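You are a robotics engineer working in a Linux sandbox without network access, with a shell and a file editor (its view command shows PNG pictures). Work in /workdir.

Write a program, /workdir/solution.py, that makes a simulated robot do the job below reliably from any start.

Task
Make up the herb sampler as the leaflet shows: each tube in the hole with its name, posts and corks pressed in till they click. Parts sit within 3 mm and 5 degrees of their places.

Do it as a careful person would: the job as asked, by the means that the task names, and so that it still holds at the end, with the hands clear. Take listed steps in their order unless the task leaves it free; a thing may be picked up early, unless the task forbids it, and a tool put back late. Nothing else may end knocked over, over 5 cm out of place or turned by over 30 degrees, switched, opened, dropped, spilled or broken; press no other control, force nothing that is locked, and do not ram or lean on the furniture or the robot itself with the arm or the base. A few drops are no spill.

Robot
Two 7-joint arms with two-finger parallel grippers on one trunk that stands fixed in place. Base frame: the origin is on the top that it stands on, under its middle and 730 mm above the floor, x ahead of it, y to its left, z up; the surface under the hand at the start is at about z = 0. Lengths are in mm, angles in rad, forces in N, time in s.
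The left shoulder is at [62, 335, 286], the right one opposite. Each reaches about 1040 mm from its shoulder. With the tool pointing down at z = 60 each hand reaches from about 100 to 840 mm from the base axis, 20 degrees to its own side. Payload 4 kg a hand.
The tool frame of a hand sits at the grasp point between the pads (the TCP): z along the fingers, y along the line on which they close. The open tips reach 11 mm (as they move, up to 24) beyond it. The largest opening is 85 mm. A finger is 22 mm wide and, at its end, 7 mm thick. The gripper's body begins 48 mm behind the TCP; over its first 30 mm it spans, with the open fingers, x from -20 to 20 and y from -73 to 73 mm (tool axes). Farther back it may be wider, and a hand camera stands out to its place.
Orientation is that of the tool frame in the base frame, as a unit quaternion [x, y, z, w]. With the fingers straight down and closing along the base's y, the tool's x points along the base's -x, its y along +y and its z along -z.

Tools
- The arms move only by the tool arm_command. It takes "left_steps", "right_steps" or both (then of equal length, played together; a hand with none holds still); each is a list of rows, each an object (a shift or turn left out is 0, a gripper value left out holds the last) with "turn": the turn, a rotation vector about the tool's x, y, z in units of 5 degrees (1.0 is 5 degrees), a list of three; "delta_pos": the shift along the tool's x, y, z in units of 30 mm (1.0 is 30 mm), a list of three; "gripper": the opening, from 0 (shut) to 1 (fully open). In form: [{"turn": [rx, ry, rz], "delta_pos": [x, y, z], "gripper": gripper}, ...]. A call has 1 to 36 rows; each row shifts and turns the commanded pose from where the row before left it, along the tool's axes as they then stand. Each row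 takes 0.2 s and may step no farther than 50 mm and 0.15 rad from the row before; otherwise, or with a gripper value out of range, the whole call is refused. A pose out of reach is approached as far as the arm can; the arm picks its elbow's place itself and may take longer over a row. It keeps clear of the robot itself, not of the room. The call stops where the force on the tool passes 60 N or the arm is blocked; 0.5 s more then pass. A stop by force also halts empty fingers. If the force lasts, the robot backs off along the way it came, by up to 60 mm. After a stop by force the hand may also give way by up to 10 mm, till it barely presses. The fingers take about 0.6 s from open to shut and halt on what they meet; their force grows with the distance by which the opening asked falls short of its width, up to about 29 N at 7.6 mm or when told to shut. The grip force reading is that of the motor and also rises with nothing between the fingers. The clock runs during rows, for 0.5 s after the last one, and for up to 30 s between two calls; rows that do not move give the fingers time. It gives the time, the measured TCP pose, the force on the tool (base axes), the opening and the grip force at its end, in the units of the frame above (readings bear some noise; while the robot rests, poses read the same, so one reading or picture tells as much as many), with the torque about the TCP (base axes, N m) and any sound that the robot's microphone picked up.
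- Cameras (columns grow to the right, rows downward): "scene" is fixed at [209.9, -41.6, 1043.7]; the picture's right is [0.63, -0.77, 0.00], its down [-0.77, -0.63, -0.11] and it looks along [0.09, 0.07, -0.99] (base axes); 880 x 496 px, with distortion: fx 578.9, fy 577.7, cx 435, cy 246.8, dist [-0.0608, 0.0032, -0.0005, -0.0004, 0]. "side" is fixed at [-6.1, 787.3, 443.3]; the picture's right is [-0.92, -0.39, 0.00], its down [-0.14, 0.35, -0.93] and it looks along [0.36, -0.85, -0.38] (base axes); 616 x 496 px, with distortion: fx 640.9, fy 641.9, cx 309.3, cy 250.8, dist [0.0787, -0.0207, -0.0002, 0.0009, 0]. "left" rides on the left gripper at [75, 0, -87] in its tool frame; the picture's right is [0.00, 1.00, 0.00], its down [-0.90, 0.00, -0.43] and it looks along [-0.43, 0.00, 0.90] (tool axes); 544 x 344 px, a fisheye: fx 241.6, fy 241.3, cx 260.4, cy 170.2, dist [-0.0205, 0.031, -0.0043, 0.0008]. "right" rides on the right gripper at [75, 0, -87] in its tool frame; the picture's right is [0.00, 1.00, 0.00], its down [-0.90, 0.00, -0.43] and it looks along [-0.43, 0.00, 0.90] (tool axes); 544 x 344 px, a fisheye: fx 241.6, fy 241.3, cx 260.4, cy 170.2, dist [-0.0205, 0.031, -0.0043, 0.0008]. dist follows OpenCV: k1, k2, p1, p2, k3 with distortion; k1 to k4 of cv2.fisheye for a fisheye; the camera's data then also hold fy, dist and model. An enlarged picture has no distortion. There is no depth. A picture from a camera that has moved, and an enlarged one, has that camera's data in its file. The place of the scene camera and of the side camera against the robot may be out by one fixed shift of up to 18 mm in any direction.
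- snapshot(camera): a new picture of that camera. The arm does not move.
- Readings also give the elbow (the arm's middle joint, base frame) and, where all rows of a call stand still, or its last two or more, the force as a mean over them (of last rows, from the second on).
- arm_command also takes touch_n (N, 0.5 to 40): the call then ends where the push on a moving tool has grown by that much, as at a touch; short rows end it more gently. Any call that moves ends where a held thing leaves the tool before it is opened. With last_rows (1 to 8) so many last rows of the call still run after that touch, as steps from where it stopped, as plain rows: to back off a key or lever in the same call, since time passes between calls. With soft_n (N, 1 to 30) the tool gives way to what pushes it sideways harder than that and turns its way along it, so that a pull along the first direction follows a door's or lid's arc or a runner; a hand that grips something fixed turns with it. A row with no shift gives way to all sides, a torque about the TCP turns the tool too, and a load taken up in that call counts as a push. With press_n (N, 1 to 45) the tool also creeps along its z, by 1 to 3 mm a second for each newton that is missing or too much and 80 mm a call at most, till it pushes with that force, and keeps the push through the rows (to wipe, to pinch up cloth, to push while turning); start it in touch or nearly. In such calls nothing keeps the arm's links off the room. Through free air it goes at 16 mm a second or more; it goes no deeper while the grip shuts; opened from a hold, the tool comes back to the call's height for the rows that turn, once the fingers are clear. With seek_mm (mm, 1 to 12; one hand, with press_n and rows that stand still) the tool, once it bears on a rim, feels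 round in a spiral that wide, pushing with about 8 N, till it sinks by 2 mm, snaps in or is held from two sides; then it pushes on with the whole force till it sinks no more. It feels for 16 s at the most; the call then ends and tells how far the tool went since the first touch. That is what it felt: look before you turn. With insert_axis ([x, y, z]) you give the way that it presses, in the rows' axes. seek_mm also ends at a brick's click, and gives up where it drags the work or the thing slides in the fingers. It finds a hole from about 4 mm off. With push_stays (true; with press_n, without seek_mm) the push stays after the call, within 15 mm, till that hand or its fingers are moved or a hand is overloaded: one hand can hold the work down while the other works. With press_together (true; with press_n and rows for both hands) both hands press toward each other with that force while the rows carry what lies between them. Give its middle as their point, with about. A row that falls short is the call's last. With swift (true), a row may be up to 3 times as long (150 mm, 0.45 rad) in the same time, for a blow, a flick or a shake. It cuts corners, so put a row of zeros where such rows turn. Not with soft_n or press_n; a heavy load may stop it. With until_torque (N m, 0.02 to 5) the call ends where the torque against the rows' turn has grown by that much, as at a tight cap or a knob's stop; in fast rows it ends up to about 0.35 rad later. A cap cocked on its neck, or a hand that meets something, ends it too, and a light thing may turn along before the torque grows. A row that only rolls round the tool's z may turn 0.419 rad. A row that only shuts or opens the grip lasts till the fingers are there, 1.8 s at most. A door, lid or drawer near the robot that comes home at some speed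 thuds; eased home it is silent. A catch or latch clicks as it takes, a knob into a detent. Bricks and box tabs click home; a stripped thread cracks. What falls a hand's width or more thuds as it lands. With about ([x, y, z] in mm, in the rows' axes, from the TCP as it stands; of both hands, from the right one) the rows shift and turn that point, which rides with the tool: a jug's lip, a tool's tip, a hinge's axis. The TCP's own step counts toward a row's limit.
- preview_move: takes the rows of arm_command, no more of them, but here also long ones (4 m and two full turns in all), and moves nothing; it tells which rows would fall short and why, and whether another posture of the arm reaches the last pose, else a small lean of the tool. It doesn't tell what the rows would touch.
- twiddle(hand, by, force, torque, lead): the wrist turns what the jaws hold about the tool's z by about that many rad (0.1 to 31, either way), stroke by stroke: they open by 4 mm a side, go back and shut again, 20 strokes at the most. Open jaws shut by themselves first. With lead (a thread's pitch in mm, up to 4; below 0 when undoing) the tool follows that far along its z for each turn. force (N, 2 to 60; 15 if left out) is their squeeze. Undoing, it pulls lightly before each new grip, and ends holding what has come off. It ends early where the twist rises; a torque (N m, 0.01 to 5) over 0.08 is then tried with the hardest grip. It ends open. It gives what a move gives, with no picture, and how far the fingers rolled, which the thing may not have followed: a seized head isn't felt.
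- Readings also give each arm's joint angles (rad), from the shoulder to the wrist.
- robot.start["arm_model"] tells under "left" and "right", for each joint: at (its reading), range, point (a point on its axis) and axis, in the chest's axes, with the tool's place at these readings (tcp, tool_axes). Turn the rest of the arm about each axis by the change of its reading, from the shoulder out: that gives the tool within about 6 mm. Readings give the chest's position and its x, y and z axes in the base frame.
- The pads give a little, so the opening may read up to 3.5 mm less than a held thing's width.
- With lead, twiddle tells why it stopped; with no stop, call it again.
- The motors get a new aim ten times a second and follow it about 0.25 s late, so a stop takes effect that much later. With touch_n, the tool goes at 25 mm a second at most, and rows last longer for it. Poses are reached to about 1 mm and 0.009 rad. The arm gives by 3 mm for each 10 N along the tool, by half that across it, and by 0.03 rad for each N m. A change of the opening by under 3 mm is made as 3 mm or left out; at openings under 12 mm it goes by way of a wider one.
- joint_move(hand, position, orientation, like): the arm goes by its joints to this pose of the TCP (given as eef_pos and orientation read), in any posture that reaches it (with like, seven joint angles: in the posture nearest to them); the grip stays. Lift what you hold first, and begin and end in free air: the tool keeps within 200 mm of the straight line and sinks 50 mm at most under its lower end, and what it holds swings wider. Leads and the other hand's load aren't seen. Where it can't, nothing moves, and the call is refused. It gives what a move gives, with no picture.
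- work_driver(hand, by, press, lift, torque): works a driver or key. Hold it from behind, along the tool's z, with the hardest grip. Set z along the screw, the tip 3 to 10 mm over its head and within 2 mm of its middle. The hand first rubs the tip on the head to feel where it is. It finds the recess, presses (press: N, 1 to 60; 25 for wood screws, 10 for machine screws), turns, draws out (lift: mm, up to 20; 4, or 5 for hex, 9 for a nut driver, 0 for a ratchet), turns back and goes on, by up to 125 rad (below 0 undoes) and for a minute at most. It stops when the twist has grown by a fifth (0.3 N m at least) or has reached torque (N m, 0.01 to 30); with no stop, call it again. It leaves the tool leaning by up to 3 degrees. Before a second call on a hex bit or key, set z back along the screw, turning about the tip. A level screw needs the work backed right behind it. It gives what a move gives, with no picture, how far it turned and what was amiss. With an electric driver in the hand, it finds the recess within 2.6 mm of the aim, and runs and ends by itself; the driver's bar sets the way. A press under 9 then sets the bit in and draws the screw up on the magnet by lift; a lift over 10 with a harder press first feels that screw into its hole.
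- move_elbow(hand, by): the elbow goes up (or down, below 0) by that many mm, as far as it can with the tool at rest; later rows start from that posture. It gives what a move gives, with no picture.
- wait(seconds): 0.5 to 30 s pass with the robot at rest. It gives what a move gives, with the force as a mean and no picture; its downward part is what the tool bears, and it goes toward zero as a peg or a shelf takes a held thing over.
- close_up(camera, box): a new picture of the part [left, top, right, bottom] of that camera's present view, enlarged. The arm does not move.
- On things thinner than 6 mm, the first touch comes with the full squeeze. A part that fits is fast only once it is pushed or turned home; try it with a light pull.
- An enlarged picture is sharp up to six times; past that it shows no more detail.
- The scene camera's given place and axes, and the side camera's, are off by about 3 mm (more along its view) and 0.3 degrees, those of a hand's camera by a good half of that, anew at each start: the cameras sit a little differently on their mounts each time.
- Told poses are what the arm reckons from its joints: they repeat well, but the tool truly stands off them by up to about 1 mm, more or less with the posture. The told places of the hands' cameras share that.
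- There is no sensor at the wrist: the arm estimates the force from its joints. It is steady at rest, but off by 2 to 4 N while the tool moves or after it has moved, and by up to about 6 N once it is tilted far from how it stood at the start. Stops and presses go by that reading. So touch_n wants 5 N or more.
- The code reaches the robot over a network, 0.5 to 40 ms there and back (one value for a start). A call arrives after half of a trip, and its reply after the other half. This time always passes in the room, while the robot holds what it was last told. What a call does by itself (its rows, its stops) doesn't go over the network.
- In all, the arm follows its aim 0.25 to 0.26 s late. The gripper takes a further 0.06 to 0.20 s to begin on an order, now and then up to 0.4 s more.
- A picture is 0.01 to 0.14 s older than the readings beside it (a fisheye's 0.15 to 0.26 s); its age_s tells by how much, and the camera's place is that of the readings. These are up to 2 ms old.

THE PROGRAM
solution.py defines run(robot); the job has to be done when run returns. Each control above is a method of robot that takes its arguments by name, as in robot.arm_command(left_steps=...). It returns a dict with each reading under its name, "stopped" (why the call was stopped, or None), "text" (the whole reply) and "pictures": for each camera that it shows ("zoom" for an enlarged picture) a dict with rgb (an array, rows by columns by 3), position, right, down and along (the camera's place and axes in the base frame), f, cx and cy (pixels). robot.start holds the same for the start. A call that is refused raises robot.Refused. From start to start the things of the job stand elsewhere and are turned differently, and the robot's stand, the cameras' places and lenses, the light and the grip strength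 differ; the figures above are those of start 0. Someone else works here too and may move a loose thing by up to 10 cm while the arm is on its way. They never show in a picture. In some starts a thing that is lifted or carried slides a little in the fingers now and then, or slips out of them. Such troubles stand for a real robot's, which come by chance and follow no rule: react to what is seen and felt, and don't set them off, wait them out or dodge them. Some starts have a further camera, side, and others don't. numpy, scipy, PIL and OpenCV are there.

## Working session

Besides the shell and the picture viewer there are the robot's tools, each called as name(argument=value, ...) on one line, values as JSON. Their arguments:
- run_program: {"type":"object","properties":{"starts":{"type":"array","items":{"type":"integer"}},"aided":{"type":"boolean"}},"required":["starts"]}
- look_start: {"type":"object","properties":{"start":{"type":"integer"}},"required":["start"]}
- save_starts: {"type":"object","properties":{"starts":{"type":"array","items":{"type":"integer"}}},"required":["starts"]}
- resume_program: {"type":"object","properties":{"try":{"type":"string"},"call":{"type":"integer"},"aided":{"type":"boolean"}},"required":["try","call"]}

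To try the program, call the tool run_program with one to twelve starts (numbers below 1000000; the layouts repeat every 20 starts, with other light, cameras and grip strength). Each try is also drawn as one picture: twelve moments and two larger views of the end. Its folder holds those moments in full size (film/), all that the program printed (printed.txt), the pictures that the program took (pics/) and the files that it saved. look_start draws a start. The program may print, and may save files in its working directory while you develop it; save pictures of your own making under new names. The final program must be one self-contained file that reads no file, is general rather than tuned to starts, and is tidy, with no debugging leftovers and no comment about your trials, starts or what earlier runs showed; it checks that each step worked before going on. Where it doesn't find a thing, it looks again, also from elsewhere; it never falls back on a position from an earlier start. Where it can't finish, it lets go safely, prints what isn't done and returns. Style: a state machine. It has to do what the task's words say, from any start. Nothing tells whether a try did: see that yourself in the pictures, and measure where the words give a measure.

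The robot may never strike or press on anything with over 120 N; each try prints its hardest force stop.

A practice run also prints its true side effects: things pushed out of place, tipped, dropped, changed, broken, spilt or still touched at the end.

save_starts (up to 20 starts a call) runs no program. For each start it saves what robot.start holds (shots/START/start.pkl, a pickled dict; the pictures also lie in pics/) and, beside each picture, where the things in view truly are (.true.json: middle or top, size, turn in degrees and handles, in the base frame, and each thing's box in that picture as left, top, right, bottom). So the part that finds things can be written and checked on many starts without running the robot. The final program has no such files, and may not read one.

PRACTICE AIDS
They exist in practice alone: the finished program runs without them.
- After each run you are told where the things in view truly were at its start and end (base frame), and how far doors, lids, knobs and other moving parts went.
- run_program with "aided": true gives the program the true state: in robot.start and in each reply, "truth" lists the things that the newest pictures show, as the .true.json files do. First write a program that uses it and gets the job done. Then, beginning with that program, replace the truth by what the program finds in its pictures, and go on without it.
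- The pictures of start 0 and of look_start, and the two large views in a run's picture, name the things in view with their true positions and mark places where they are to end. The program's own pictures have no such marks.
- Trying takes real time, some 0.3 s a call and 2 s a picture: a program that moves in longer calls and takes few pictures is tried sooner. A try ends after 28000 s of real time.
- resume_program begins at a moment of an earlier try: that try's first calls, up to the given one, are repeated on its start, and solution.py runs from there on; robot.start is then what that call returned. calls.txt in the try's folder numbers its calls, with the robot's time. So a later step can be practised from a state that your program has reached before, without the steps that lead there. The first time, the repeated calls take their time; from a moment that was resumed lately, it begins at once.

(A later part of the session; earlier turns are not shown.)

```bash
cd /workdir; cat src/f_job.py
```

```text
# ---------------------------------------------------------------- the job

# The least scores that count: of a part from afar and from close by, of one in the rack that
# is expected there and of one that isn't, and of the rack itself.
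FOUND, CONFIRMED, STILL_SEATED, NEWLY_SEATED, RACK_FOUND = 0.46, 0.4, 0.33, 0.45, 0.52
PLAIN = 0.55    # the score from which there is no need to look for a better match
MOST_TROUBLES, MOST_ROUNDS = 30, 150
# What is looked for, round by round: the kinds of parts, the grid of the search, the least score.
STOCKTAKING = (([TEMPLATES[RAIL]], 2.5, FOUND + 0.2), ([TEMPLATES[TUBE]], 1.2, FOUND + 0.06),
               ([TEMPLATES[TUBE] + FALLEN_TUBES], 2.4, FOUND),
               ([TEMPLATES[POST], TEMPLATES[CORK]], 1.2, FOUND))
LOOKOUT = Pose([300, 0, 470], tool_axes(0))
SEARCH_PLACES = list(itertools.product((-400, -140, 120, 380), (70, -130), [0]))
POKES = [0 * X] + [radius * heading(yaw) for radius, step in ((1.2, 90), (2.4, 45))
                   for yaw in range(0, 360, step)]


class Job:
    """The state machine. Each state is a method that returns the next state.

    set_up -> survey -> calibrate -> choose -> approach -> grasp -> carry -> insert -> press
    and back to choose, till nothing is left: -> finish. A part that needs another grasp goes
    carry -> set_down -> choose. After each kind of part comes choose -> inspect, for one that
    is missing choose -> search, and after any trouble recover -> survey.
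    """

    def __init__(self, robot):
        self.robot, self.room = robot, Room()
        self.room.arms = [Arm(robot, name, self.room) for name in ('left', 'right')]
        self.planner = Planner(self.room)
        self.arm = self.room.arms[0]
        self.palettes = {}
        self.plan = self.placing = self.part = self.origin = None
        self.doubts = []        # things that a closer look did not bear out
        self.lenience = 0.0     # how much lower a score will do, once the search has failed
        self.hint = None        # where a missing part is likely to be
        self.searched = self.inspected = self.grasped = False
        self.troubles = self.rounds = self.looks = self.misses = 0

    def run(self):
        state = self.set_up
        while state and self.troubles < MOST_TROUBLES + 3:
            try:
                state = state()
            except Exception as trouble:    # whatever it is, the arm must not be left as it is
                print(f'{state.__name__}: {trouble}')
                if isinstance(trouble, Dropped):
                    self.hint = trouble.thing.pose.p
                self.troubles += 1
                state = self.recover if self.troubles < MOST_TROUBLES else self.finish
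        for shape, seats in SEATS.items():
            left = len(seats) - sum(thing.done for thing in self.room.all(shape))
            if left:
                print(f'Not done: {left} of {len(seats)} {shape.name}s not in place.')

    # -- helpers

    def use(self, arm):
        """Go on with an arm while the other one stands aside."""
        if arm is not self.arm:
            self.arm.park()
        self.arm = arm
        return arm

    def park_both(self):
        for arm in sorted(self.room.arms, key=lambda arm: arm is not self.arm):
            arm.park()

    def table_picture(self, by_hand=False):
        """The whole table, by the scene camera or by a hand held high."""
        self.park_both()
        if by_hand:
            self.arm.travel(LOOKOUT)
            return self.arm.look().picture
        return self.robot.snapshot(camera='scene')['pictures']['scene']

    def missing(self, shape):
        held = sum(arm.load is not None and arm.load.shape is shape for arm in self.room.arms)
        return len(SEATS[shape]) - len(self.room.all(shape)) - held

    def due(self):
        """The parts whose turn it is."""
        for shape in SEATS:
            things = [thing for thing in self.room.all(shape)
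                      if not thing.done and self.room.free_seats(shape, thing)]
            if things or shape in (POST, RAIL) and self.missing(shape):
                return things
        return []

    def sightings(self, view, camera, templates, area, cell, count, but=None):
        """What may be parts like the templates, other than the things that are known."""
        palette, shape = self.palettes[camera], templates[0][0].shape
        others = [thing for thing in self.room.rivals(shape) if thing is not but]

        def plausible(thing):
            return ((not thing.is_fallen or palette.shows_herbs(view, thing)) and
                    not explained(view, thing, others))
        found = candidates(view, self.room, templates, area, cell, count, plausible)
        return [palette.judged(view, thing) for thing in filter(plausible, found)]

    def take_stock(self, view, camera, area):
        """Add the missing parts that a picture shows in an area. Parts that were barely made out
        before give way to those that show better."""
        room = self.room
        for kinds, cell, least in STOCKTAKING:
            kinds = {templates[0][0].shape: templates for templates in kinds}
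            if not any(map(self.missing, kinds)):
                continue
            found = [thing for shape in kinds for thing in room.all(shape)
                     if thing.seat is None and thing.score < PLAIN]
            room.things = [thing for thing in room.things if thing not in found]
            for shape in filter(self.missing, kinds):
                count = self.missing(shape) + 4
                for thing in self.sightings(view, camera, kinds[shape], area, cell, count):
                    thing.score -= 0.12 * sum(norm(doubt.pose.p - thing.pose.p) < 12
                                              for doubt in self.doubts if doubt.shape is shape)
                    found += [thing] * bool(thing.score > least - self.lenience)
            for thing in sorted(found, key=lambda thing: -thing.score):
                rivals = room.rivals(thing.shape)
                if self.missing(thing.shape) and not explained(view, thing, rivals):
                    room.things.append(thing)

    def name_tubes(self):
        """Pair the tubes that aren't in place with the labels of their colours."""
        placed = {tube.seat for tube in self.room.all(TUBE) if tube.done}
        herbs = [number for number in range(len(TUBE_HOLES)) if number not in placed]
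        tubes = [tube for tube in self.room.all(TUBE) + [self.arm.load]
                 if tube and tube.shape is TUBE and not tube.done]
        if tubes:
            for i, j in zip(*linear_sum_assignment([tube.hues[herbs] for tube in tubes])):
                tubes[i].herb = herbs[j]

    def recognise(self, view, thing):
        """The part that a close look shows at or near where a thing was thought to be."""
        shape, camera = thing.shape, self.arm.name
        guesses = [settled(view, self.room, thing.at(thing.pose.moved(lift * UP)), 2.6)
                   for lift in ((0, -12, 12) if thing.is_fallen else (0,))]
        if thing.seat is None and (shape is CORK or best_of(guesses).score < PLAIN):
            templates = TEMPLATES[shape] + FALLEN_TUBES * (shape is TUBE)
            guesses += self.sightings(view, camera, templates, around(thing.pose.p, 22),
                                      max(0.8, shape.size / 55), 2, thing)
        return best_of(self.palettes[camera].judged(view, settled(view, self.room, guess, 1))
                       for guess in guesses)

    def held(self):
        return self.arm.load.at(self.arm.pose @ self.arm.load.pose)

    def measure_load(self):
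        """See how the part sits in the fingers: it may have slid down or swung round."""
        arm = self.arm
        view = arm.look([self.held(), self.held().at(self.held().pose.moved(-20 * UP))], 12)
        held, (x, y, z) = self.held(), arm.pose.R.T
        turn = min(3, 120 / held.shape.size)

        def tried(pose, size):
            ways = freedoms([size * x, 0.4 * y, size * z], [size * turn * y, 0.3 * x, 0.3 * z])
            return fit([view], held.at(pose), ways, 3 * size)
        stayed = tried(held.pose, 1)
        poses = [held.pose.moved(-slide * UP) for slide in (0, 7, 14, 21, 28)]
        if stayed.score < FOUND:
            poses += [pose.moved(0, np.radians(k * turn) * y)
                      for pose in poses[:3] for k in (-12, -6, 6, 12)]
        slid = best_of(tried(pose, 2.5) for pose in poses)
        seen = tried(slid.pose, 1) if slid.score > stayed.score + 0.04 else stayed
        if held.shape in (TUBE, CORK):
            grip = arm.pose.world(fingertip(arm.opening) * UP)
            seen = seen.at(steadied(held.pose, seen.pose, grip, view.pose.p))
        if seen.score > 0.35:
            arm.load = seen.at(arm.pose.inverse() @ seen.pose)
            if held.shape is TUBE:
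                arm.load.hues = held.hues + self.palettes[arm.name].judged(view, seen).hues
                self.name_tubes()

    def aim(self):
        """Where the held part has to go, as the camera of its hand sees the rack."""
        room, held, number = self.room, self.held(), self.placing.seat
        view = self.arm.look(room.rack(), 8)
        base = sure_of(rack_seen(view, room, 5, [held]), RACK_FOUND, 'rack')
        turn = base.pose.R @ room.base.pose.R.T
        room.move_rack(base.pose)
        place = room.seat(held.shape, number).p
        if held.shape is CORK:
            place = self.tube_mouth(number) + (CORK.top - HANDLING[CORK].sink + 0.5) * UP
        return Pose(place, turn @ self.placing.target.R)

    def tube_mouth(self, number):
        """A tube has some play in the rack: see where its mouth is."""
        tube = next(tube for tube in self.room.all(TUBE) if tube.seat == number)
        hiding = balls_of(part for part in self.room.rack()[1:] + [self.held()] if part is not tube)
        view = self.arm.look([Thing(CORK, tube.pose.moved(z * UP)) for z in (28, 48)], 8)
        swings = [np.r_[v, np.cross(UP, v) / TUBE.top] for v in (X, Y)]
        ways = np.vstack([freedoms([0.5 * X, 0.5 * Y, 0.4 * UP]), swings])
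        return sure_of(fit([view], tube, ways, 4, hiding), 0.3, 'tube').pose.world(TUBE.top * UP)

    def check_seat(self, shape, number):
        """Bring what is believed of a seat into line with a close look at it."""
        room, arm = self.room, self.arm
        part = next((thing for thing in room.all(shape) if thing.seat == number), None)
        if not (shape in (RAIL, TUBE) if part else
                self.missing(shape) and number in room.free_seats(shape)):
            return
        seated = Thing(shape, room.seat(shape, number), seat=number)
        view = arm.look([seated], 16)
        hiding = balls_of(thing for thing in room.rack() if thing is not part and
                          (thing.shape is not TUBE or thing.seat != number or shape is RAIL))
        turn = min(1.5, 100 / shape.size)
        ways = freedoms([1.2 * X, 1.2 * Y, 2 * UP], [turn * X, turn * Y])
        home, *high = (fit([view], seated.at(seated.pose.moved(lift * UP)), ways, 5, hiding)
                       for lift in (0, 6, 12))
        seen = self.palettes[arm.name].judged(view, best_of(
            [replace(home, score=home.score + 0.03)] + high))
        if part:
            room.things.remove(part)
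        if seen.score > (STILL_SEATED if part else NEWLY_SEATED):
            sits = seen.pose.p[2] - seated.pose.p[2] < 3
            seen.hues = seen.hues + (part or seated).hues
            seen.done = sits and (shape is RAIL or shape is TUBE and np.argmin(seen.hues) == number)
            room.things.append(seen.at(seated.pose if sits else seen.pose))

    def let_go(self, pose, seat=None, done=False):
        """Open the hand, note where the part now is, and rise clear of it."""
        arm = self.arm
        self.part, arm.load = replace(arm.load, pose=pose, seat=seat, done=done), None
        self.room.things.append(self.part)
        arm.grip(HANDLING[self.part.shape].width + WIDE_GAP)
        arm.rise(50)
        self.part.done |= seat is not None and self.heard_click()

    def heard_click(self):
        clicked, self.room.clicked = self.room.clicked, False
        return clicked

    # -- states

    def set_up(self):
        """Find the board with its cups and rings, the leaflet and the base; after a failure,
        with another camera."""
        room, picture = self.room, self.table_picture(by_hand=self.troubles % 2 == 1)
        board = sure_of(find_board(View(picture)), FOUND, 'board')
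        fix = Pose((BOARD.top - board.pose.p[2]) * UP)
        view, board = View(picture, fix), board.at(fix @ board.pose)
        room.board, leaflet = board, sure_of(find_leaflet(view, board), RACK_FOUND, 'leaflet')
        base = best_of(candidates(view, room, TEMPLATES[BASE], WORK_AREA, 2.5, 3))
        base = sure_of(base, RACK_FOUND, 'base')
        room.base = max((base, base.at(base.pose @ Pose(R=leaning(180)))),
                        key=lambda turned: np.ptp(Palette(view, turned).labels))
        room.things = [room.base, leaflet] + [
            Thing(shape, board.pose @ Pose([*place, BOARD.top + shape.top]))
            for shape, places in ((CUP, CUP_PLACES), (RING, RING_PLACES)) for place in places]
        return self.survey

    def survey(self):
        """Find the rack and the loose parts; the board tells how far the scene camera is out."""
        room, picture = self.room, overview(self.robot, View(self.table_picture()))
        board = board_seen(View(picture), room.board)
        whole = View(picture, Pose(room.board.pose.p - board.pose.p))
        base = find_rack(whole, room, 130)
        if base.score > RACK_FOUND:
            room.move_rack(base.pose)
        self.palettes.setdefault('scene', Palette(whole, room.base))
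        before = [thing for thing in room.things if thing.shape in SEATS and thing.seat is None]
        room.things = [thing for thing in room.things if thing not in before]
        self.take_stock(whole, 'scene', WORK_AREA)
        for new, old in itertools.product(room.all(POST), before):
            if old.shape is POST and new.seat is None and norm(new.pose.p - old.pose.p) < 20:
                new.pose, new.top_known = same_way_up(new.pose, old.pose), old.top_known
        self.searched = self.inspected = False
        return self.calibrate

    def calibrate(self):
        """Learn from views of the base how each hand's camera sits, and where the board is for
        the hands."""
        room = self.room
        for arm in [arm for arm in room.arms if arm.name not in self.palettes]:
            self.use(arm)
            arm.mount_error, tools, sightings = Pose(), [], []
            for yaw in (0, np.copysign(90, arm.rest[1]), 180):
                arm.travel(Pose(room.base.pose.p + [30, 0, 160], tool_axes(yaw)), FULL_OPENING)
                view = arm.look([room.base], 30)
                base = find_rack(view, room, 36)
                base = fit([view], base, freedoms(4 * np.eye(3), 0.3 * np.eye(3)), 8)
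                sightings.append(sure_of(base, 0.6, 'base').pose)
                tools.append(arm.pose)
            arm.mount_error = mount_error(tools, sightings)
            bases = [tool @ arm.mount_error @ tool.inverse() @ seen
                     for tool, seen in zip(tools, sightings)]
            if max(norm(base.p - bases[-1].p) for base in bases) > 2.5:
                raise Trouble('the base moved while it was measured')
            view, board = arm.look(), room.board
            for reach in (24, 5):
                ways = freedoms([reach / 2 * X, reach / 2 * Y], [0.3 * UP])
                board = fit([view], board, ways, reach)
            shift = Pose(board.pose.p - room.board.pose.p)
            room.board = board
            for thing in room.things:
                thing.pose = shift @ thing.pose
            room.move_rack(bases[-1])
            self.palettes[arm.name] = Palette(arm.look([room.base]), room.base)
        return self.choose

    def choose(self):
        """Pick the next part, the hand and the grasp."""
        room = self.room
        self.name_tubes()
        self.rounds += 1
        if self.rounds > MOST_ROUNDS:
            return self.finish
        if self.arm.load:
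            return self.carry
        due, missing = self.due(), any(map(self.missing, SEATS))
        new_stage = not due or self.part and self.part.shape is not due[0].shape
        if not self.inspected and (new_stage or missing and not self.searched):
            return self.inspect
        if missing and not self.searched:
            return self.search
        if not due and missing and self.lenience < 0.14:
            self.lenience, self.doubts = self.lenience + 0.05, []
            return self.survey
        if not due:
            return self.finish
        for self.part in due:
            if self.part.shape in (POST, CORK) and self.part.seat is not None and (
                    self.part.pose.axis[2] > 0):
                return self.press
        self.plan = self.planner.best_grasp(due) or self.planner.clearing(due)
        if not self.plan:
            self.doubts += due
            raise Trouble(f'there is no way to grasp a {due[0].shape.name}')
        self.looks = self.misses = 0
        return self.approach

    def inspect(self):
        """See from the side whether the parts in the rack sit right, and whether a missing one
        has come to lie in its seat."""
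        room, arm = self.room, self.arm
        if self.grasped:
            tools = [Pose(room.base.pose.world(80 * UP), room.base.pose.R @ tool_axes(yaw, -15)) @
                     Pose([25, 0, -135]) for yaw in (90, -90)]
            arm.travel(tools[np.argmin(arm.costs(tools, FULL_OPENING))], FULL_OPENING)
            base = rack_seen(arm.look(room.rack()), room, 5)
            room.move_rack(sure_of(base, RACK_FOUND, 'rack').pose)
            for shape, seats in SEATS.items():
                for number in range(len(seats)):
                    self.check_seat(shape, number)
        self.inspected = True
        return self.choose

    def search(self):
        """Look for missing parts with the hands' cameras, the likeliest places first."""
        room = self.room
        if self.hint is None:
            self.hint = room.board.pose.world([260 if self.missing(TUBE) else -260, 0, 0])
        middles = room.board.pose.world(SEARCH_PLACES)
        for middle in sorted([self.hint, *middles], key=lambda p: norm((p - self.hint)[:2])):
            arm = self.use(min(room.arms, key=lambda arm: norm(arm.rest - middle)))
            tool = arm.pick_yaw(np.r_[middle[:2], 300])
            arm.travel(tool @ Pose(-25 * X), FULL_OPENING)
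            frame = Thing(Plate('area', (260, 260, 40)), Pose([*middle[:2], 20]))
            self.take_stock(arm.look([frame]), arm.name, around(middle, 135))
            if not any(map(self.missing, SEATS)):
                break
        self.hint, self.searched = None, True
        return self.choose

    def approach(self):
        """Hover over the part, measure it, and plan the grasp again."""
        arm, thing = self.use(self.plan.arm), self.plan.thing
        self.doubts.append(thing)
        arm.travel(self.plan.back(HOVER), self.plan.opening)
        seen = self.recognise(arm.look([thing], 28), thing)
        if seen.score < CONFIRMED - self.lenience:
            self.hint, thing.seat = thing.pose.p, None
            raise Trouble(f'the {thing.shape.name} is not where it was')
        self.doubts.pop()
        thing.pose = same_way_up(seen.pose, thing.pose) if thing.shape is POST else seen.pose
        thing.hues = thing.hues + seen.hues
        self.name_tubes()
        self.plan = self.planner.best_grasp([thing])
        if not self.plan:
            return self.choose
        self.looks += 1
        gap, angle = self.plan.arm.pose.apart(self.plan.back(HOVER))
        return self.grasp if self.looks > 2 or gap < 40 and angle < 35 else self.approach

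    def grasp(self):
        """Go in along the fingers, shut them and lift the part."""
        plan = self.plan
        arm, handling = self.use(plan.arm), HANDLING[plan.thing.shape]
        self.grasped, self.inspected, self.room.clicked = True, False, False
        arm.travel(plan.back(HOVER), plan.opening)
        arm.move(plan.back(32))
        if arm.feel(plan.tool, 10, 4) and norm(arm.pose.p - plan.tool.p) > 2.5:
            arm.shunned.append(plan.tool)
            arm.move(plan.back(HOVER))
            raise Trouble(f'the fingers met something on the way to the {plan.thing.shape.name}')
        tool = arm.pose
        arm.grip(0)
        if not -4.5 < arm.opening - handling.width < 3:
            self.doubts.append(plan.thing)
            arm.grip(plan.opening)
            arm.move(plan.back(HOVER))
            raise Trouble(f'the fingers did not get hold of the {plan.thing.shape.name}')
        place = tool.local(plan.thing.pose.p) * [1, 0, 1]
        swing = rotation(rotation_vector(tool.R.T @ plan.tool.R) * Y)
        arm.load = replace(plan.load, pose=Pose(place, swing @ plan.load.pose.R), seat=None)
        arm.load_width = arm.opening
        self.room.things.remove(plan.thing)
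        self.origin = self.held().pose
        arm.rise(45)
        if plan.thing.shape is POST and plan.thing.seat is not None and rack_seen(
                arm.look(self.room.rack()), self.room, 5, [self.held()]).score < 0.3:
            arm.feel(tool, 8, 2)
            self.let_go(self.room.seat(POST, plan.thing.seat), plan.thing.seat, True)
            raise Trouble('the post is fast after all: the base came up with it')
        return self.carry

    def carry(self):
        """Bring the part to above where it goes, and see how it sits in the fingers."""
        arm = self.arm
        self.placing = (self.planner.best_placing(arm, self.misses > 3) or
                        Placing(0, self.origin, None))
        tool = self.placing.target @ arm.load.pose.inverse()
        above, beside = (40, 0) if self.placing.seat is None else HANDLING[arm.load.shape].outlook
        arm.travel(tool.moved(above * UP + np.copysign(beside, tool.R[0, 1]) * tool.R[:, 1]))
        before = arm.load
        self.measure_load()
        if max(before.pose.apart(arm.load.pose)) > 6 or arm.load.herb != before.herb:
            return self.choose
        return self.set_down if self.placing.seat is None else self.insert

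    def set_down(self):
        """Put the part on a free spot, to take it anew."""
        arm = self.arm
        tool = self.placing.target @ arm.load.pose.inverse()
        arm.move(tool.moved(12 * UP))
        arm.feel(tool.moved(-0.5 * UP), 7, 1.5)
        self.let_go(self.placing.target)
        return self.choose

    def insert(self):
        """Lower the part into its seat; where it lands on the rim, try a little to the side."""
        arm, shape, number = self.arm, self.arm.load.shape, self.placing.seat
        handling = HANDLING[shape]
        home = self.aim() @ arm.load.pose.inverse()
        arm.move(home.moved((handling.sink + 18) * UP))
        for offset in POKES[:1 + 4 * self.misses]:
            aimed = home.moved(offset)
            for height in (9, 3):
                arm.move(aimed.moved((handling.sink + height) * UP))
            short = arm.push(aimed, handling.push)
            if self.room.clicked or -4 < short < handling.slack:
                self.let_go(self.room.seat(shape, number), number, shape in (RAIL, TUBE))
                return self.choose
            arm.move(aimed.moved((handling.sink + 9) * UP))
            if short < 0:
                break
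        self.misses += 1
        return self.choose

    def press(self):
        """Press a post or a cork with the shut fingers till it clicks. A post that won't click
        stands upside down."""
        arm, part = self.arm, self.part
        place = part.pose.p + (part.shape.top + fingertip(0)) * UP
        tool = arm.pick_yaw(place + 20 * UP).moved(-20 * UP)
        arm.travel(tool.moved(25 * UP), 0)
        for force in (24,) if part.shape is POST else (26, 36):
            arm.move(tool.moved(8 * UP))
            there = arm.push(tool, force) > -5
            if self.room.clicked or not there:
                break
        arm.rise(40)
        if there and self.heard_click():
            part.done = True
        elif there and part.shape is POST:
            part.pose, part.top_known = part.pose @ Pose(R=leaning(0, 180)), True
        else:
            self.room.things.remove(part)
            raise Trouble(f'the {part.shape.name} did not click')
        return self.choose

    def recover(self):
        """Get clear of everything and look again."""
        arm = self.arm
        if not arm.load:
            arm.grip(min(arm.opening + WIDE_GAP, FULL_OPENING))
        if arm.pose.p[2] < 200:
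            arm.rise(60)
        return self.survey if self.room.base else self.set_up

    def finish(self):
        """Put back what a hand still holds, and take the hands away."""
        arm = self.arm
        if arm.load:
            if self.troubles <= MOST_TROUBLES:
                arm.travel((self.origin @ arm.load.pose.inverse()).moved(45 * UP))
            arm.feel(arm.pose.moved(-arm.pose.p[2] * UP), 8, 3)
            self.let_go(self.held().pose)
        self.park_both()
        return None


def run(robot):
    Job(robot).run()
```

run_program(starts=[400,401,402,403,404,405,406,407,408,409])

```text
start 400: the program ran to its end; ended at 745 s after 660 calls; force stops 0; side effects: none; picture: runs/040_start400/film.png
truly, at the start (base frame, mm): rack rail middle [408.0, 72.0, 16.0], turned -101.0 degrees; mint tube middle [330.0, 240.0, 68.0], turned -120.0 degrees; camomile tube middle [260.0, 360.0, 68.0], turned -105.0 degrees; hibiscus tube middle [330.0, 300.0, 68.0], turned -90.0 degrees; lavender tube middle [260.0, 300.0, 68.0], turned -75.0 degrees; marigold tube middle [260.0, 240.0, 68.0], turned -60.0 degrees; rack post middle [371.0, -151.0, 19.0], turned -162.0 degrees; rack post middle [250.0, -142.0, 19.0], turned 113.0 degrees; cork stopper middle [404.0, -318.0, 23.0], turned -164.0 degrees; cork stopper middle [354.0, -204.0, 23.0], turned 152.0 degrees; cork stopper middle [374.0, -267.0, 23.0], turned -65.0 degrees; cork stopper middle [326.0, -136.0, 23.0], turned -109.0 degrees; cork stopper middle [519.0, -254.0, 14.0], turned 124.0 degrees; herb sampler leaflet middle [588.0, 105.0, 133.0], turned -96.0 degrees; sampler board middle [330.0, 40.0, 19.0], turned -90.0 degrees; rack base middle [270.0,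 40.0, 21.0], turned -90.0 degrees
truly, at the end (base frame, mm): rack rail middle [271.0, 39.0, 86.0], turned -90.0 degrees; mint tube middle [271.0, 123.0, 78.0], turned -150.0 degrees; camomile tube middle [271.0, 81.0, 78.0], turned 150.0 degrees; hibiscus tube middle [270.0, 39.0, 78.0], turned -121.0 degrees; lavender tube middle [271.0, -3.0, 78.0], turned -150.0 degrees; marigold tube middle [271.0, -44.0, 78.0], turned 15.0 degrees; rack post middle [270.0, -79.0, 56.0], turned -19.0 degrees; rack post middle [271.0, 157.0, 56.0], turned -52.0 degrees; cork stopper middle [271.0, -3.0, 136.0], turned -164.0 degrees; cork stopper middle [270.0, 39.0, 136.0], turned 61.0 degrees; cork stopper middle [271.0, -44.0, 136.0], turned -5.0 degrees; cork stopper middle [271.0, 81.0, 136.0], turned -169.0 degrees; cork stopper middle [271.0, 123.0, 136.0], turned 79.0 degrees

start 401: the program ran to its end; ended at 739 s after 680 calls; force stops 0; side effects: none; picture: runs/040_start401/film.png
truly, at the start (base frame, mm): rack rail middle [390.0, -10.0, 16.0], turned -90.0 degrees; mint tube middle [330.0, 190.0, 68.0], turned -120.0 degrees; camomile tube middle [260.0, 310.0, 68.0], turned -105.0 degrees; hibiscus tube middle [330.0, 250.0, 68.0], turned -90.0 degrees; lavender tube middle [260.0, 250.0, 68.0], turned -75.0 degrees; marigold tube middle [260.0, 190.0, 68.0], turned -60.0 degrees; rack post middle [438.0, -151.0, 19.0], turned 106.0 degrees; rack post middle [315.0, -296.0, 19.0], turned 116.0 degrees; cork stopper middle [370.0, -237.0, 23.0], turned 92.0 degrees; cork stopper middle [362.0, -328.0, 23.0], turned -114.0 degrees; cork stopper middle [433.0, -286.0, 23.0], turned 21.0 degrees; cork stopper middle [320.0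, -210.0, 23.0], turned -90.0 degrees; cork stopper middle [461.0, -345.0, 13.0], turned 89.0 degrees; herb sampler leaflet middle [615.0, 34.0, 133.0], turned -92.0 degrees; sampler board middle [330.0, -10.0, 19.0], turned -90.0 degrees; rack base middle [270.0, -10.0, 21.0], turned -90.0 degrees
truly, at the end (base frame, mm): rack rail middle [270.0, -9.0, 86.0], turned -90.0 degrees; mint tube middle [269.0, 74.0, 78.0], turned -134.0 degrees; camomile tube middle [270.0, 32.0, 78.0], turned 165.0 degrees; hibiscus tube middle [270.0, -10.0, 78.0], turned -62.0 degrees; lavender tube middle [270.0, -52.0, 78.0], turned 15.0 degrees; marigold tube middle [270.0, -94.0, 78.0], turned 28.0 degrees; rack post middle [270.0, -128.0, 56.0], turned -4.0 degrees; rack post middle [269.0, 108.0, 56.0], turned -167.0 degrees; cork stopper middle [270.0, -10.0, 136.0], turned 121.0 degrees; cork stopper middle [270.0, -52.0, 136.0], turned -68.0 degrees; cork stopper middle [270.0, -94.0, 136.0], turned 94.0 degrees; cork stopper middle [269.0, 74.0, 136.0], turned -179.0 degrees; cork stopper middle [270.0, 32.0, 136.0], turned -2.0 degrees
approach: the left arm did not get to [ 371. -270.   85.]
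grasp: the fingers did not get hold of the post

start 402: the program ran to its end; ended at 1016 s after 883 calls; force stops 0; side effects: none; picture: runs/040_start402/film.png
truly, at the start (base frame, mm): rack rail middle [390.0, 40.0, 16.0], turned -90.0 degrees; mint tube middle [330.0, 240.0, 68.0], turned -120.0 degrees; camomile tube middle [260.0, 360.0, 68.0], turned -105.0 degrees; hibiscus tube middle [330.0, 300.0, 68.0], turned -90.0 degrees; lavender tube middle [260.0, 300.0, 68.0], turned -75.0 degrees; marigold tube middle [260.0, 240.0, 68.0], turned -60.0 degrees; rack post middle [448.0, 1.0, 19.0], turned -144.0 degrees; rack post middle [329.0, -256.0, 19.0], turned 90.0 degrees; cork stopper middle [379.0, -277.0, 23.0], turned 83.0 degrees; cork stopper middle [249.0, -148.0, 23.0], turned -149.0 degrees; cork stopper middle [507.0, -260.0, 13.0], turned 101.0 degrees; cork stopper middle [333.0, -24.0, 23.0], turned -85.0 degrees; cork stopper middle [348.0, -373.0, 13.0], turned -89.0 degrees; herb sampler leaflet middle [622.0, 66.0, 133.0], turned -88.0 degrees; sampler board middle [330.0, 40.0, 19.0], turned -90.0 degrees; rack base middle [270.0, 40.0, 21.0], turned -90.0 degrees
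truly, at the end (base frame, mm): rack rail middle [271.0, 39.0, 86.0], turned -90.0 degrees; mint tube middle [271.0, 123.0, 78.0], turned -135.0 degrees; camomile tube middle [271.0, 82.0, 78.0], turned 148.0 degrees; hibiscus tube middle [270.0, 39.0, 78.0], turned -136.0 degrees; lavender tube middle [271.0, -3.0, 78.0], turned -147.0 degrees; marigold tube middle [270.0, -45.0, 78.0], turned -29.0 degrees; rack post middle [271.0, -79.0, 56.0], turned 108.0 degrees; rack post middle [271.0, 157.0, 56.0], turned -72.0 degrees; cork stopper middle [271.0, -45.0, 136.0], turned 142.0 degrees; cork stopper middle [271.0, -3.0, 136.0], turned -133.0 degrees; cork stopper middle [271.0, 82.0, 136.0], turned -16.0 degrees; cork stopper middle [270.0, 39.0, 136.0], turned -161.0 degrees; cork stopper middle [271.0, 123.0, 136.0], turned -20.0 degrees
carry: a rail slipped out of the fingers
carry: a cork slipped out of the fingers

start 403: the program ran to its end; ended at 745 s after 670 calls; force stops 0; side effects: none; picture: runs/040_start403/film.png
truly, at the start (base frame, mm): rack rail middle [434.0, 176.0, 16.0], turned -93.0 degrees; mint tube middle [330.0, 290.0, 68.0], turned -120.0 degrees; camomile tube middle [260.0, 410.0, 68.0], turned -105.0 degrees; hibiscus tube middle [330.0, 350.0, 68.0], turned -90.0 degrees; lavender tube middle [260.0, 350.0, 68.0], turned -75.0 degrees; marigold tube middle [260.0, 290.0, 68.0], turned -60.0 degrees; rack post middle [347.0, -64.0, 19.0], turned -127.0 degrees; rack post middle [396.0, -227.0, 19.0], turned -173.0 degrees; cork stopper middle [271.0, -76.0, 23.0], turned 17.0 degrees; cork stopper middle [322.0, -203.0, 23.0], turned -142.0 degrees; cork stopper middle [373.0, -136.0, 23.0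], turned 45.0 degrees; cork stopper middle [468.0, 5.0, 14.0], turned 88.0 degrees; cork stopper middle [439.0, -250.0, 23.0], turned 73.0 degrees; herb sampler leaflet middle [608.0, 164.0, 133.0], turned -84.0 degrees; sampler board middle [330.0, 90.0, 19.0], turned -90.0 degrees; rack base middle [270.0, 90.0, 21.0], turned -90.0 degrees
truly, at the end (base frame, mm): rack rail middle [272.0, 89.0, 86.0], turned -90.0 degrees; mint tube middle [272.0, 174.0, 78.0], turned -150.0 degrees; camomile tube middle [272.0, 132.0, 78.0], turned 149.0 degrees; hibiscus tube middle [272.0, 90.0, 78.0], turned -135.0 degrees; lavender tube middle [272.0, 47.0, 78.0], turned -166.0 degrees; marigold tube middle [271.0, 6.0, 78.0], turned -59.0 degrees; rack post middle [271.0, -29.0, 56.0], turned -31.0 degrees; rack post middle [272.0, 207.0, 56.0], turned -84.0 degrees; cork stopper middle [272.0, 132.0, 136.0], turned 45.0 degrees; cork stopper middle [272.0, 47.0, 136.0], turned 128.0 degrees; cork stopper middle [272.0, 90.0, 136.0], turned -105.0 degrees; cork stopper middle [272.0, 174.0, 136.0], turned -39.0 degrees; cork stopper middle [271.0, 5.0, 136.0], turned -4.0 degrees; herb sampler leaflet middle [608.0, 164.0, 133.0], turned -84.0 degrees

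start 404: the program ran to its end; ended at 699 s after 612 calls; force stops 0; side effects: none; picture: runs/040_start404/film.png
truly, at the start (base frame, mm): rack rail middle [390.0, 40.0, 16.0], turned -90.0 degrees; mint tube middle [330.0, 240.0, 68.0], turned -120.0 degrees; camomile tube middle [260.0, 360.0, 68.0], turned -105.0 degrees; hibiscus tube middle [330.0, 300.0, 68.0], turned -90.0 degrees; lavender tube middle [260.0, 300.0, 68.0], turned -75.0 degrees; marigold tube middle [260.0, 240.0, 68.0], turned -60.0 degrees; rack post middle [338.0, -87.0, 19.0], turned -180.0 degrees; rack post middle [377.0, -265.0, 19.0], turned 148.0 degrees; cork stopper middle [282.0, -203.0, 23.0], turned -55.0 degrees; cork stopper middle [340.0, -309.0, 23.0], turned -159.0 degrees; cork stopper middle [396.0, -310.0, 23.0], turned 137.0 degrees; cork stopper middle [335.0, 81.0, 23.0], turned 36.0 degrees; cork stopper middle [377.0, -189.0, 23.0], turned 161.0 degrees; herb sampler leaflet middle [609.0, 106.0, 133.0], turned -85.0 degrees; sampler board middle [330.0, 40.0, 19.0], turned -90.0 degrees; rack base middle [270.0, 40.0, 21.0], turned -90.0 degrees
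truly, at the end (base frame, mm): rack rail middle [271.0, 40.0, 86.0], turned -90.0 degrees; mint tube middle [271.0, 124.0, 78.0], turned -150.0 degrees; camomile tube middle [271.0, 82.0, 78.0], turned 150.0 degrees; hibiscus tube middle [271.0, 39.0, 78.0], turned -138.0 degrees; lavender tube middle [272.0, -2.0, 78.0], turned -149.0 degrees; marigold tube middle [272.0, -44.0, 78.0], turned 15.0 degrees; rack post middle [271.0, -79.0, 56.0], turned 109.0 degrees; rack post middle [270.0, 157.0, 56.0], turned -114.0 degrees; cork stopper middle [272.0, -2.0, 136.0], turned -155.0 degrees; cork stopper middle [271.0, 39.0, 136.0], turned 127.0 degrees; cork stopper middle [272.0, -44.0, 136.0], turned -162.0 degrees; cork stopper middle [271.0, 82.0, 136.0], turned -8.0 degrees; cork stopper middle [271.0, 124.0, 136.0], turned -18.0 degrees

start 405: the program ran to its end; ended at 897 s after 856 calls; force stops 0; side effects: none; picture: runs/040_start405/film.png
truly, at the start (base frame, mm): rack rail middle [402.0, 79.0, 16.0], turned -83.0 degrees; mint tube middle [330.0, 240.0, 68.0], turned -120.0 degrees; camomile tube middle [260.0, 360.0, 68.0], turned -105.0 degrees; hibiscus tube middle [330.0, 300.0, 68.0], turned -90.0 degrees; lavender tube middle [260.0, 300.0, 68.0], turned -75.0 degrees; marigold tube middle [260.0, 240.0, 68.0], turned -60.0 degrees; rack post middle [499.0, -194.0, 9.0], turned -50.0 degrees; rack post middle [391.0, -193.0, 19.0], turned 91.0 degrees; cork stopper middle [335.0, -343.0, 14.0], turned 160.0 degrees; cork stopper middle [255.0, -220.0, 23.0], turned -90.0 degrees; cork stopper middle [444.0, -210.0, 23.0], turned 65.0 degrees; cork stopper middle [333.0, -148.0, 23.0], turned -143.0 degrees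; cork stopper middle [327.0, -261.0, 23.0], turned 46.0 degrees; herb sampler leaflet middle [625.0, 45.0, 133.0], turned -91.0 degrees; sampler board middle [330.0, 40.0, 19.0], turned -90.0 degrees; rack base middle [270.0, 40.0, 21.0], turned -90.0 degrees
truly, at the end (base frame, mm): rack rail middle [270.0, 40.0, 86.0], turned -90.0 degrees; mint tube middle [270.0, 124.0, 78.0], turned -150.0 degrees; camomile tube middle [270.0, 82.0, 78.0], turned 149.0 degrees; hibiscus tube middle [271.0, 41.0, 78.0], turned -120.0 degrees; lavender tube middle [270.0, -2.0, 78.0], turned -150.0 degrees; marigold tube middle [270.0, -44.0, 78.0], turned 13.0 degrees; rack post middle [271.0, 158.0, 56.0], turned -72.0 degrees; rack post middle [269.0, -78.0, 56.0], turned 40.0 degrees; cork stopper middle [270.0, 124.0, 136.0], turned -102.0 degrees; cork stopper middle [270.0, 82.0, 136.0], turned 163.0 degrees; cork stopper middle [270.0, -44.0, 136.0], turned 139.0 degrees; cork stopper middle [271.0, 41.0, 136.0], turned 127.0 degrees; cork stopper middle [270.0, -2.0, 136.0], turned -44.0 degrees
carry: the left arm did not get to [266. 142. 149.]
approach: the cork is not where it was
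carry: a cork slipped out of the fingers
carry: a cork slipped out of the fingers

start 406: the program ran to its end; ended at 822 s after 730 calls; force stops 0; side effects: none; picture: runs/040_start406/film.png
truly, at the start (base frame, mm): rack rail middle [417.0, 187.0, 16.0], turned 80.0 degrees; mint tube middle [330.0, 240.0, 68.0], turned -120.0 degrees; camomile tube middle [260.0, 360.0, 68.0], turned -105.0 degrees; hibiscus tube middle [330.0, 300.0, 68.0], turned -90.0 degrees; lavender tube middle [260.0, 300.0, 68.0], turned -75.0 degrees; marigold tube middle [260.0, 240.0, 68.0], turned -60.0 degrees; rack post middle [393.0, -98.0, 19.0], turned -125.0 degrees; rack post middle [272.0, -126.0, 19.0], turned -133.0 degrees; cork stopper middle [408.0, -266.0, 23.0], turned -8.0 degrees; cork stopper middle [393.0, -331.0, 13.0], turned -160.0 degrees; cork stopper middle [286.0, -266.0, 23.0], turned 100.0 degrees; cork stopper middle [436.0, -22.0, 23.0], turned -130.0 degrees; cork stopper middle [280.0, -381.0, 13.0], turned -177.0 degrees; herb sampler leaflet middle [587.0, -30.0, 133.0], turned -90.0 degrees; sampler board middle [330.0, 40.0, 19.0], turned -90.0 degrees; rack base middle [270.0, 40.0, 21.0], turned -90.0 degrees
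truly, at the end (base frame, mm): rack rail middle [269.0, 41.0, 86.0], turned 90.0 degrees; mint tube middle [269.0, 125.0, 78.0], turned -135.0 degrees; camomile tube middle [269.0, 83.0, 78.0], turned 151.0 degrees; hibiscus tube middle [269.0, 42.0, 78.0], turned -120.0 degrees; lavender tube middle [269.0, -1.0, 78.0], turned -150.0 degrees; marigold tube middle [269.0, -43.0, 78.0], turned 18.0 degrees; rack post middle [268.0, 159.0, 56.0], turned 42.0 degrees; rack post middle [269.0, -77.0, 56.0], turned -11.0 degrees; cork stopper middle [269.0, 42.0, 136.0], turned -144.0 degrees; cork stopper middle [269.0, -43.0, 136.0], turned -99.0 degrees; cork stopper middle [269.0, 83.0, 136.0], turned 10.0 degrees; cork stopper middle [269.0, -1.0, 136.0], turned 171.0 degrees; cork stopper middle [269.0, 125.0, 136.0], turned 62.0 degrees

start 407: the program ran to its end; ended at 691 s after 608 calls; force stops 0; side effects: none; picture: runs/040_start407/film.png
truly, at the start (base frame, mm): rack rail middle [366.0, -13.0, 16.0], turned 93.0 degrees; mint tube middle [330.0, 240.0, 68.0], turned -120.0 degrees; camomile tube middle [260.0, 360.0, 68.0], turned -105.0 degrees; hibiscus tube middle [330.0, 300.0, 68.0], turned -90.0 degrees; lavender tube middle [260.0, 300.0, 68.0], turned -75.0 degrees; marigold tube middle [260.0, 240.0, 68.0], turned -60.0 degrees; rack post middle [438.0, -42.0, 19.0], turned -137.0 degrees; rack post middle [429.0, -189.0, 19.0], turned 167.0 degrees; cork stopper middle [254.0, -211.0, 23.0], turned 180.0 degrees; cork stopper middle [403.0, -334.0, 13.0], turned 5.0 degrees; cork stopper middle [260.0, -266.0, 23.0], turned 39.0 degrees; cork stopper middle [449.0, 14.0, 23.0], turned -21.0 degrees; cork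 stopper middle [292.0, -314.0, 23.0], turned -85.0 degrees; sampler board middle [330.0, 40.0, 19.0], turned -90.0 degrees; herb sampler leaflet middle [599.0, -55.0, 133.0], turned -86.0 degrees; rack base middle [270.0, 40.0, 21.0], turned -90.0 degrees
truly, at the end (base frame, mm): rack rail middle [271.0, 41.0, 86.0], turned 90.0 degrees; mint tube middle [271.0, 125.0, 78.0], turned -151.0 degrees; camomile tube middle [271.0, 83.0, 78.0], turned 148.0 degrees; hibiscus tube middle [270.0, 41.0, 78.0], turned -135.0 degrees; lavender tube middle [271.0, -2.0, 78.0], turned -146.0 degrees; marigold tube middle [270.0, -44.0, 78.0], turned 15.0 degrees; rack post middle [271.0, 159.0, 56.0], turned -42.0 degrees; rack post middle [270.0, -77.0, 56.0], turned -33.0 degrees; cork stopper middle [270.0, 41.0, 136.0], turned 73.0 degrees; cork stopper middle [271.0, 125.0, 136.0], turned 168.0 degrees; cork stopper middle [271.0, 83.0, 136.0], turned -51.0 degrees; cork stopper middle [271.0, -2.0, 136.0], turned -67.0 degrees; cork stopper middle [270.0, -44.0, 136.0], turned -4.0 degrees

start 408: the program ran to its end; ended at 859 s after 722 calls; force stops 0; side effects: none; picture: runs/040_start408/film.png
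truly, at the start (base frame, mm): rack rail middle [340.0, 90.0, 16.0], turned -90.0 degrees; mint tube middle [280.0, 290.0, 68.0], turned -120.0 degrees; camomile tube middle [210.0, 410.0, 68.0], turned -105.0 degrees; hibiscus tube middle [280.0, 350.0, 68.0], turned -90.0 degrees; lavender tube middle [210.0, 350.0, 68.0], turned -75.0 degrees; marigold tube middle [210.0, 290.0, 68.0], turned -60.0 degrees; rack post middle [283.0, 30.0, 19.0], turned 153.0 degrees; rack post middle [259.0, -258.0, 19.0], turned -151.0 degrees; cork stopper middle [228.0, -133.0, 23.0], turned 85.0 degrees; cork stopper middle [376.0, -261.0, 23.0], turned -4.0 degrees; cork stopper middle [343.0, -138.0, 23.0], turned -162.0 degrees; cork stopper middle [461.0, -112.0, 13.0], turned 19.0 degrees; cork stopper middle [310.0, -218.0, 23.0], turned 157.0 degrees; herb sampler leaflet middle [565.0, 19.0, 133.0], turned -87.0 degrees; sampler board middle [280.0, 90.0, 19.0], turned -90.0 degrees; rack base middle [220.0, 90.0, 21.0], turned -90.0 degrees
truly, at the end (base frame, mm): rack rail middle [221.0, 91.0, 86.0], turned -90.0 degrees; mint tube middle [221.0, 175.0, 78.0], turned -150.0 degrees; camomile tube middle [220.0, 134.0, 78.0], turned 136.0 degrees; hibiscus tube middle [221.0, 91.0, 78.0], turned -150.0 degrees; lavender tube middle [221.0, 49.0, 78.0], turned -165.0 degrees; marigold tube middle [220.0, 7.0, 78.0], turned 45.0 degrees; rack post middle [220.0, -27.0, 56.0], turned -35.0 degrees; rack post middle [220.0, 209.0, 56.0], turned -21.0 degrees; cork stopper middle [220.0, 134.0, 136.0], turned -15.0 degrees; cork stopper middle [221.0, 49.0, 136.0], turned -93.0 degrees; cork stopper middle [220.0, 7.0, 136.0], turned 47.0 degrees; cork stopper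 middle [221.0, 175.0, 136.0], turned 94.0 degrees; cork stopper middle [221.0, 91.0, 136.0], turned 67.0 degrees
grasp: the fingers did not get hold of the cork

start 409: the program ran to its end; ended at 735 s after 626 calls; force stops 0; side effects: none; picture: runs/040_start409/film.png
truly, at the start (base frame, mm): rack rail middle [412.0, 112.0, 16.0], turned -95.0 degrees; mint tube middle [330.0, 140.0, 68.0], turned -120.0 degrees; camomile tube middle [260.0, 260.0, 68.0], turned -105.0 degrees; hibiscus tube middle [330.0, 200.0, 68.0], turned -90.0 degrees; lavender tube middle [260.0, 200.0, 68.0], turned -75.0 degrees; marigold tube middle [260.0, 140.0, 68.0], turned -60.0 degrees; rack post middle [424.0, -125.0, 19.0], turned 140.0 degrees; rack post middle [363.0, -380.0, 19.0], turned 164.0 degrees; cork stopper middle [347.0, -309.0, 23.0], turned -168.0 degrees; cork stopper middle [287.0, -332.0, 23.0], turned -54.0 degrees; cork stopper middle [424.0, -343.0, 23.0], turned 140.0 degrees; cork stopper middle [308.0, -238.0, 23.0], turned -168.0 degrees; cork stopper middle [335.0, -474.0, 13.0], turned -33.0 degrees; herb sampler leaflet middle [617.0, -82.0, 133.0], turned -93.0 degrees; sampler board middle [330.0, -60.0, 19.0], turned -90.0 degrees; rack base middle [270.0, -60.0, 21.0], turned -90.0 degrees
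truly, at the end (base frame, mm): rack rail middle [271.0, -60.0, 86.0], turned -90.0 degrees; mint tube middle [271.0, 24.0, 78.0], turned 180.0 degrees; camomile tube middle [270.0, -17.0, 78.0], turned -30.0 degrees; hibiscus tube middle [271.0, -60.0, 78.0], turned -60.0 degrees; lavender tube middle [270.0, -102.0, 78.0], turned 45.0 degrees; marigold tube middle [270.0, -144.0, 78.0], turned 44.0 degrees; rack post middle [270.0, -178.0, 56.0], turned 75.0 degrees; rack post middle [271.0, 58.0, 56.0], turned -41.0 degrees; cork stopper middle [270.0, -102.0, 136.0], turned -108.0 degrees; cork stopper middle [271.0, 24.0, 136.0], turned -114.0 degrees; cork stopper middle [270.0, -144.0, 136.0], turned -130.0 degrees; cork stopper middle [271.0, -60.0, 136.0], turned -108.0 degrees; cork stopper middle [270.0, -17.0, 136.0], turned 64.0 degrees
```

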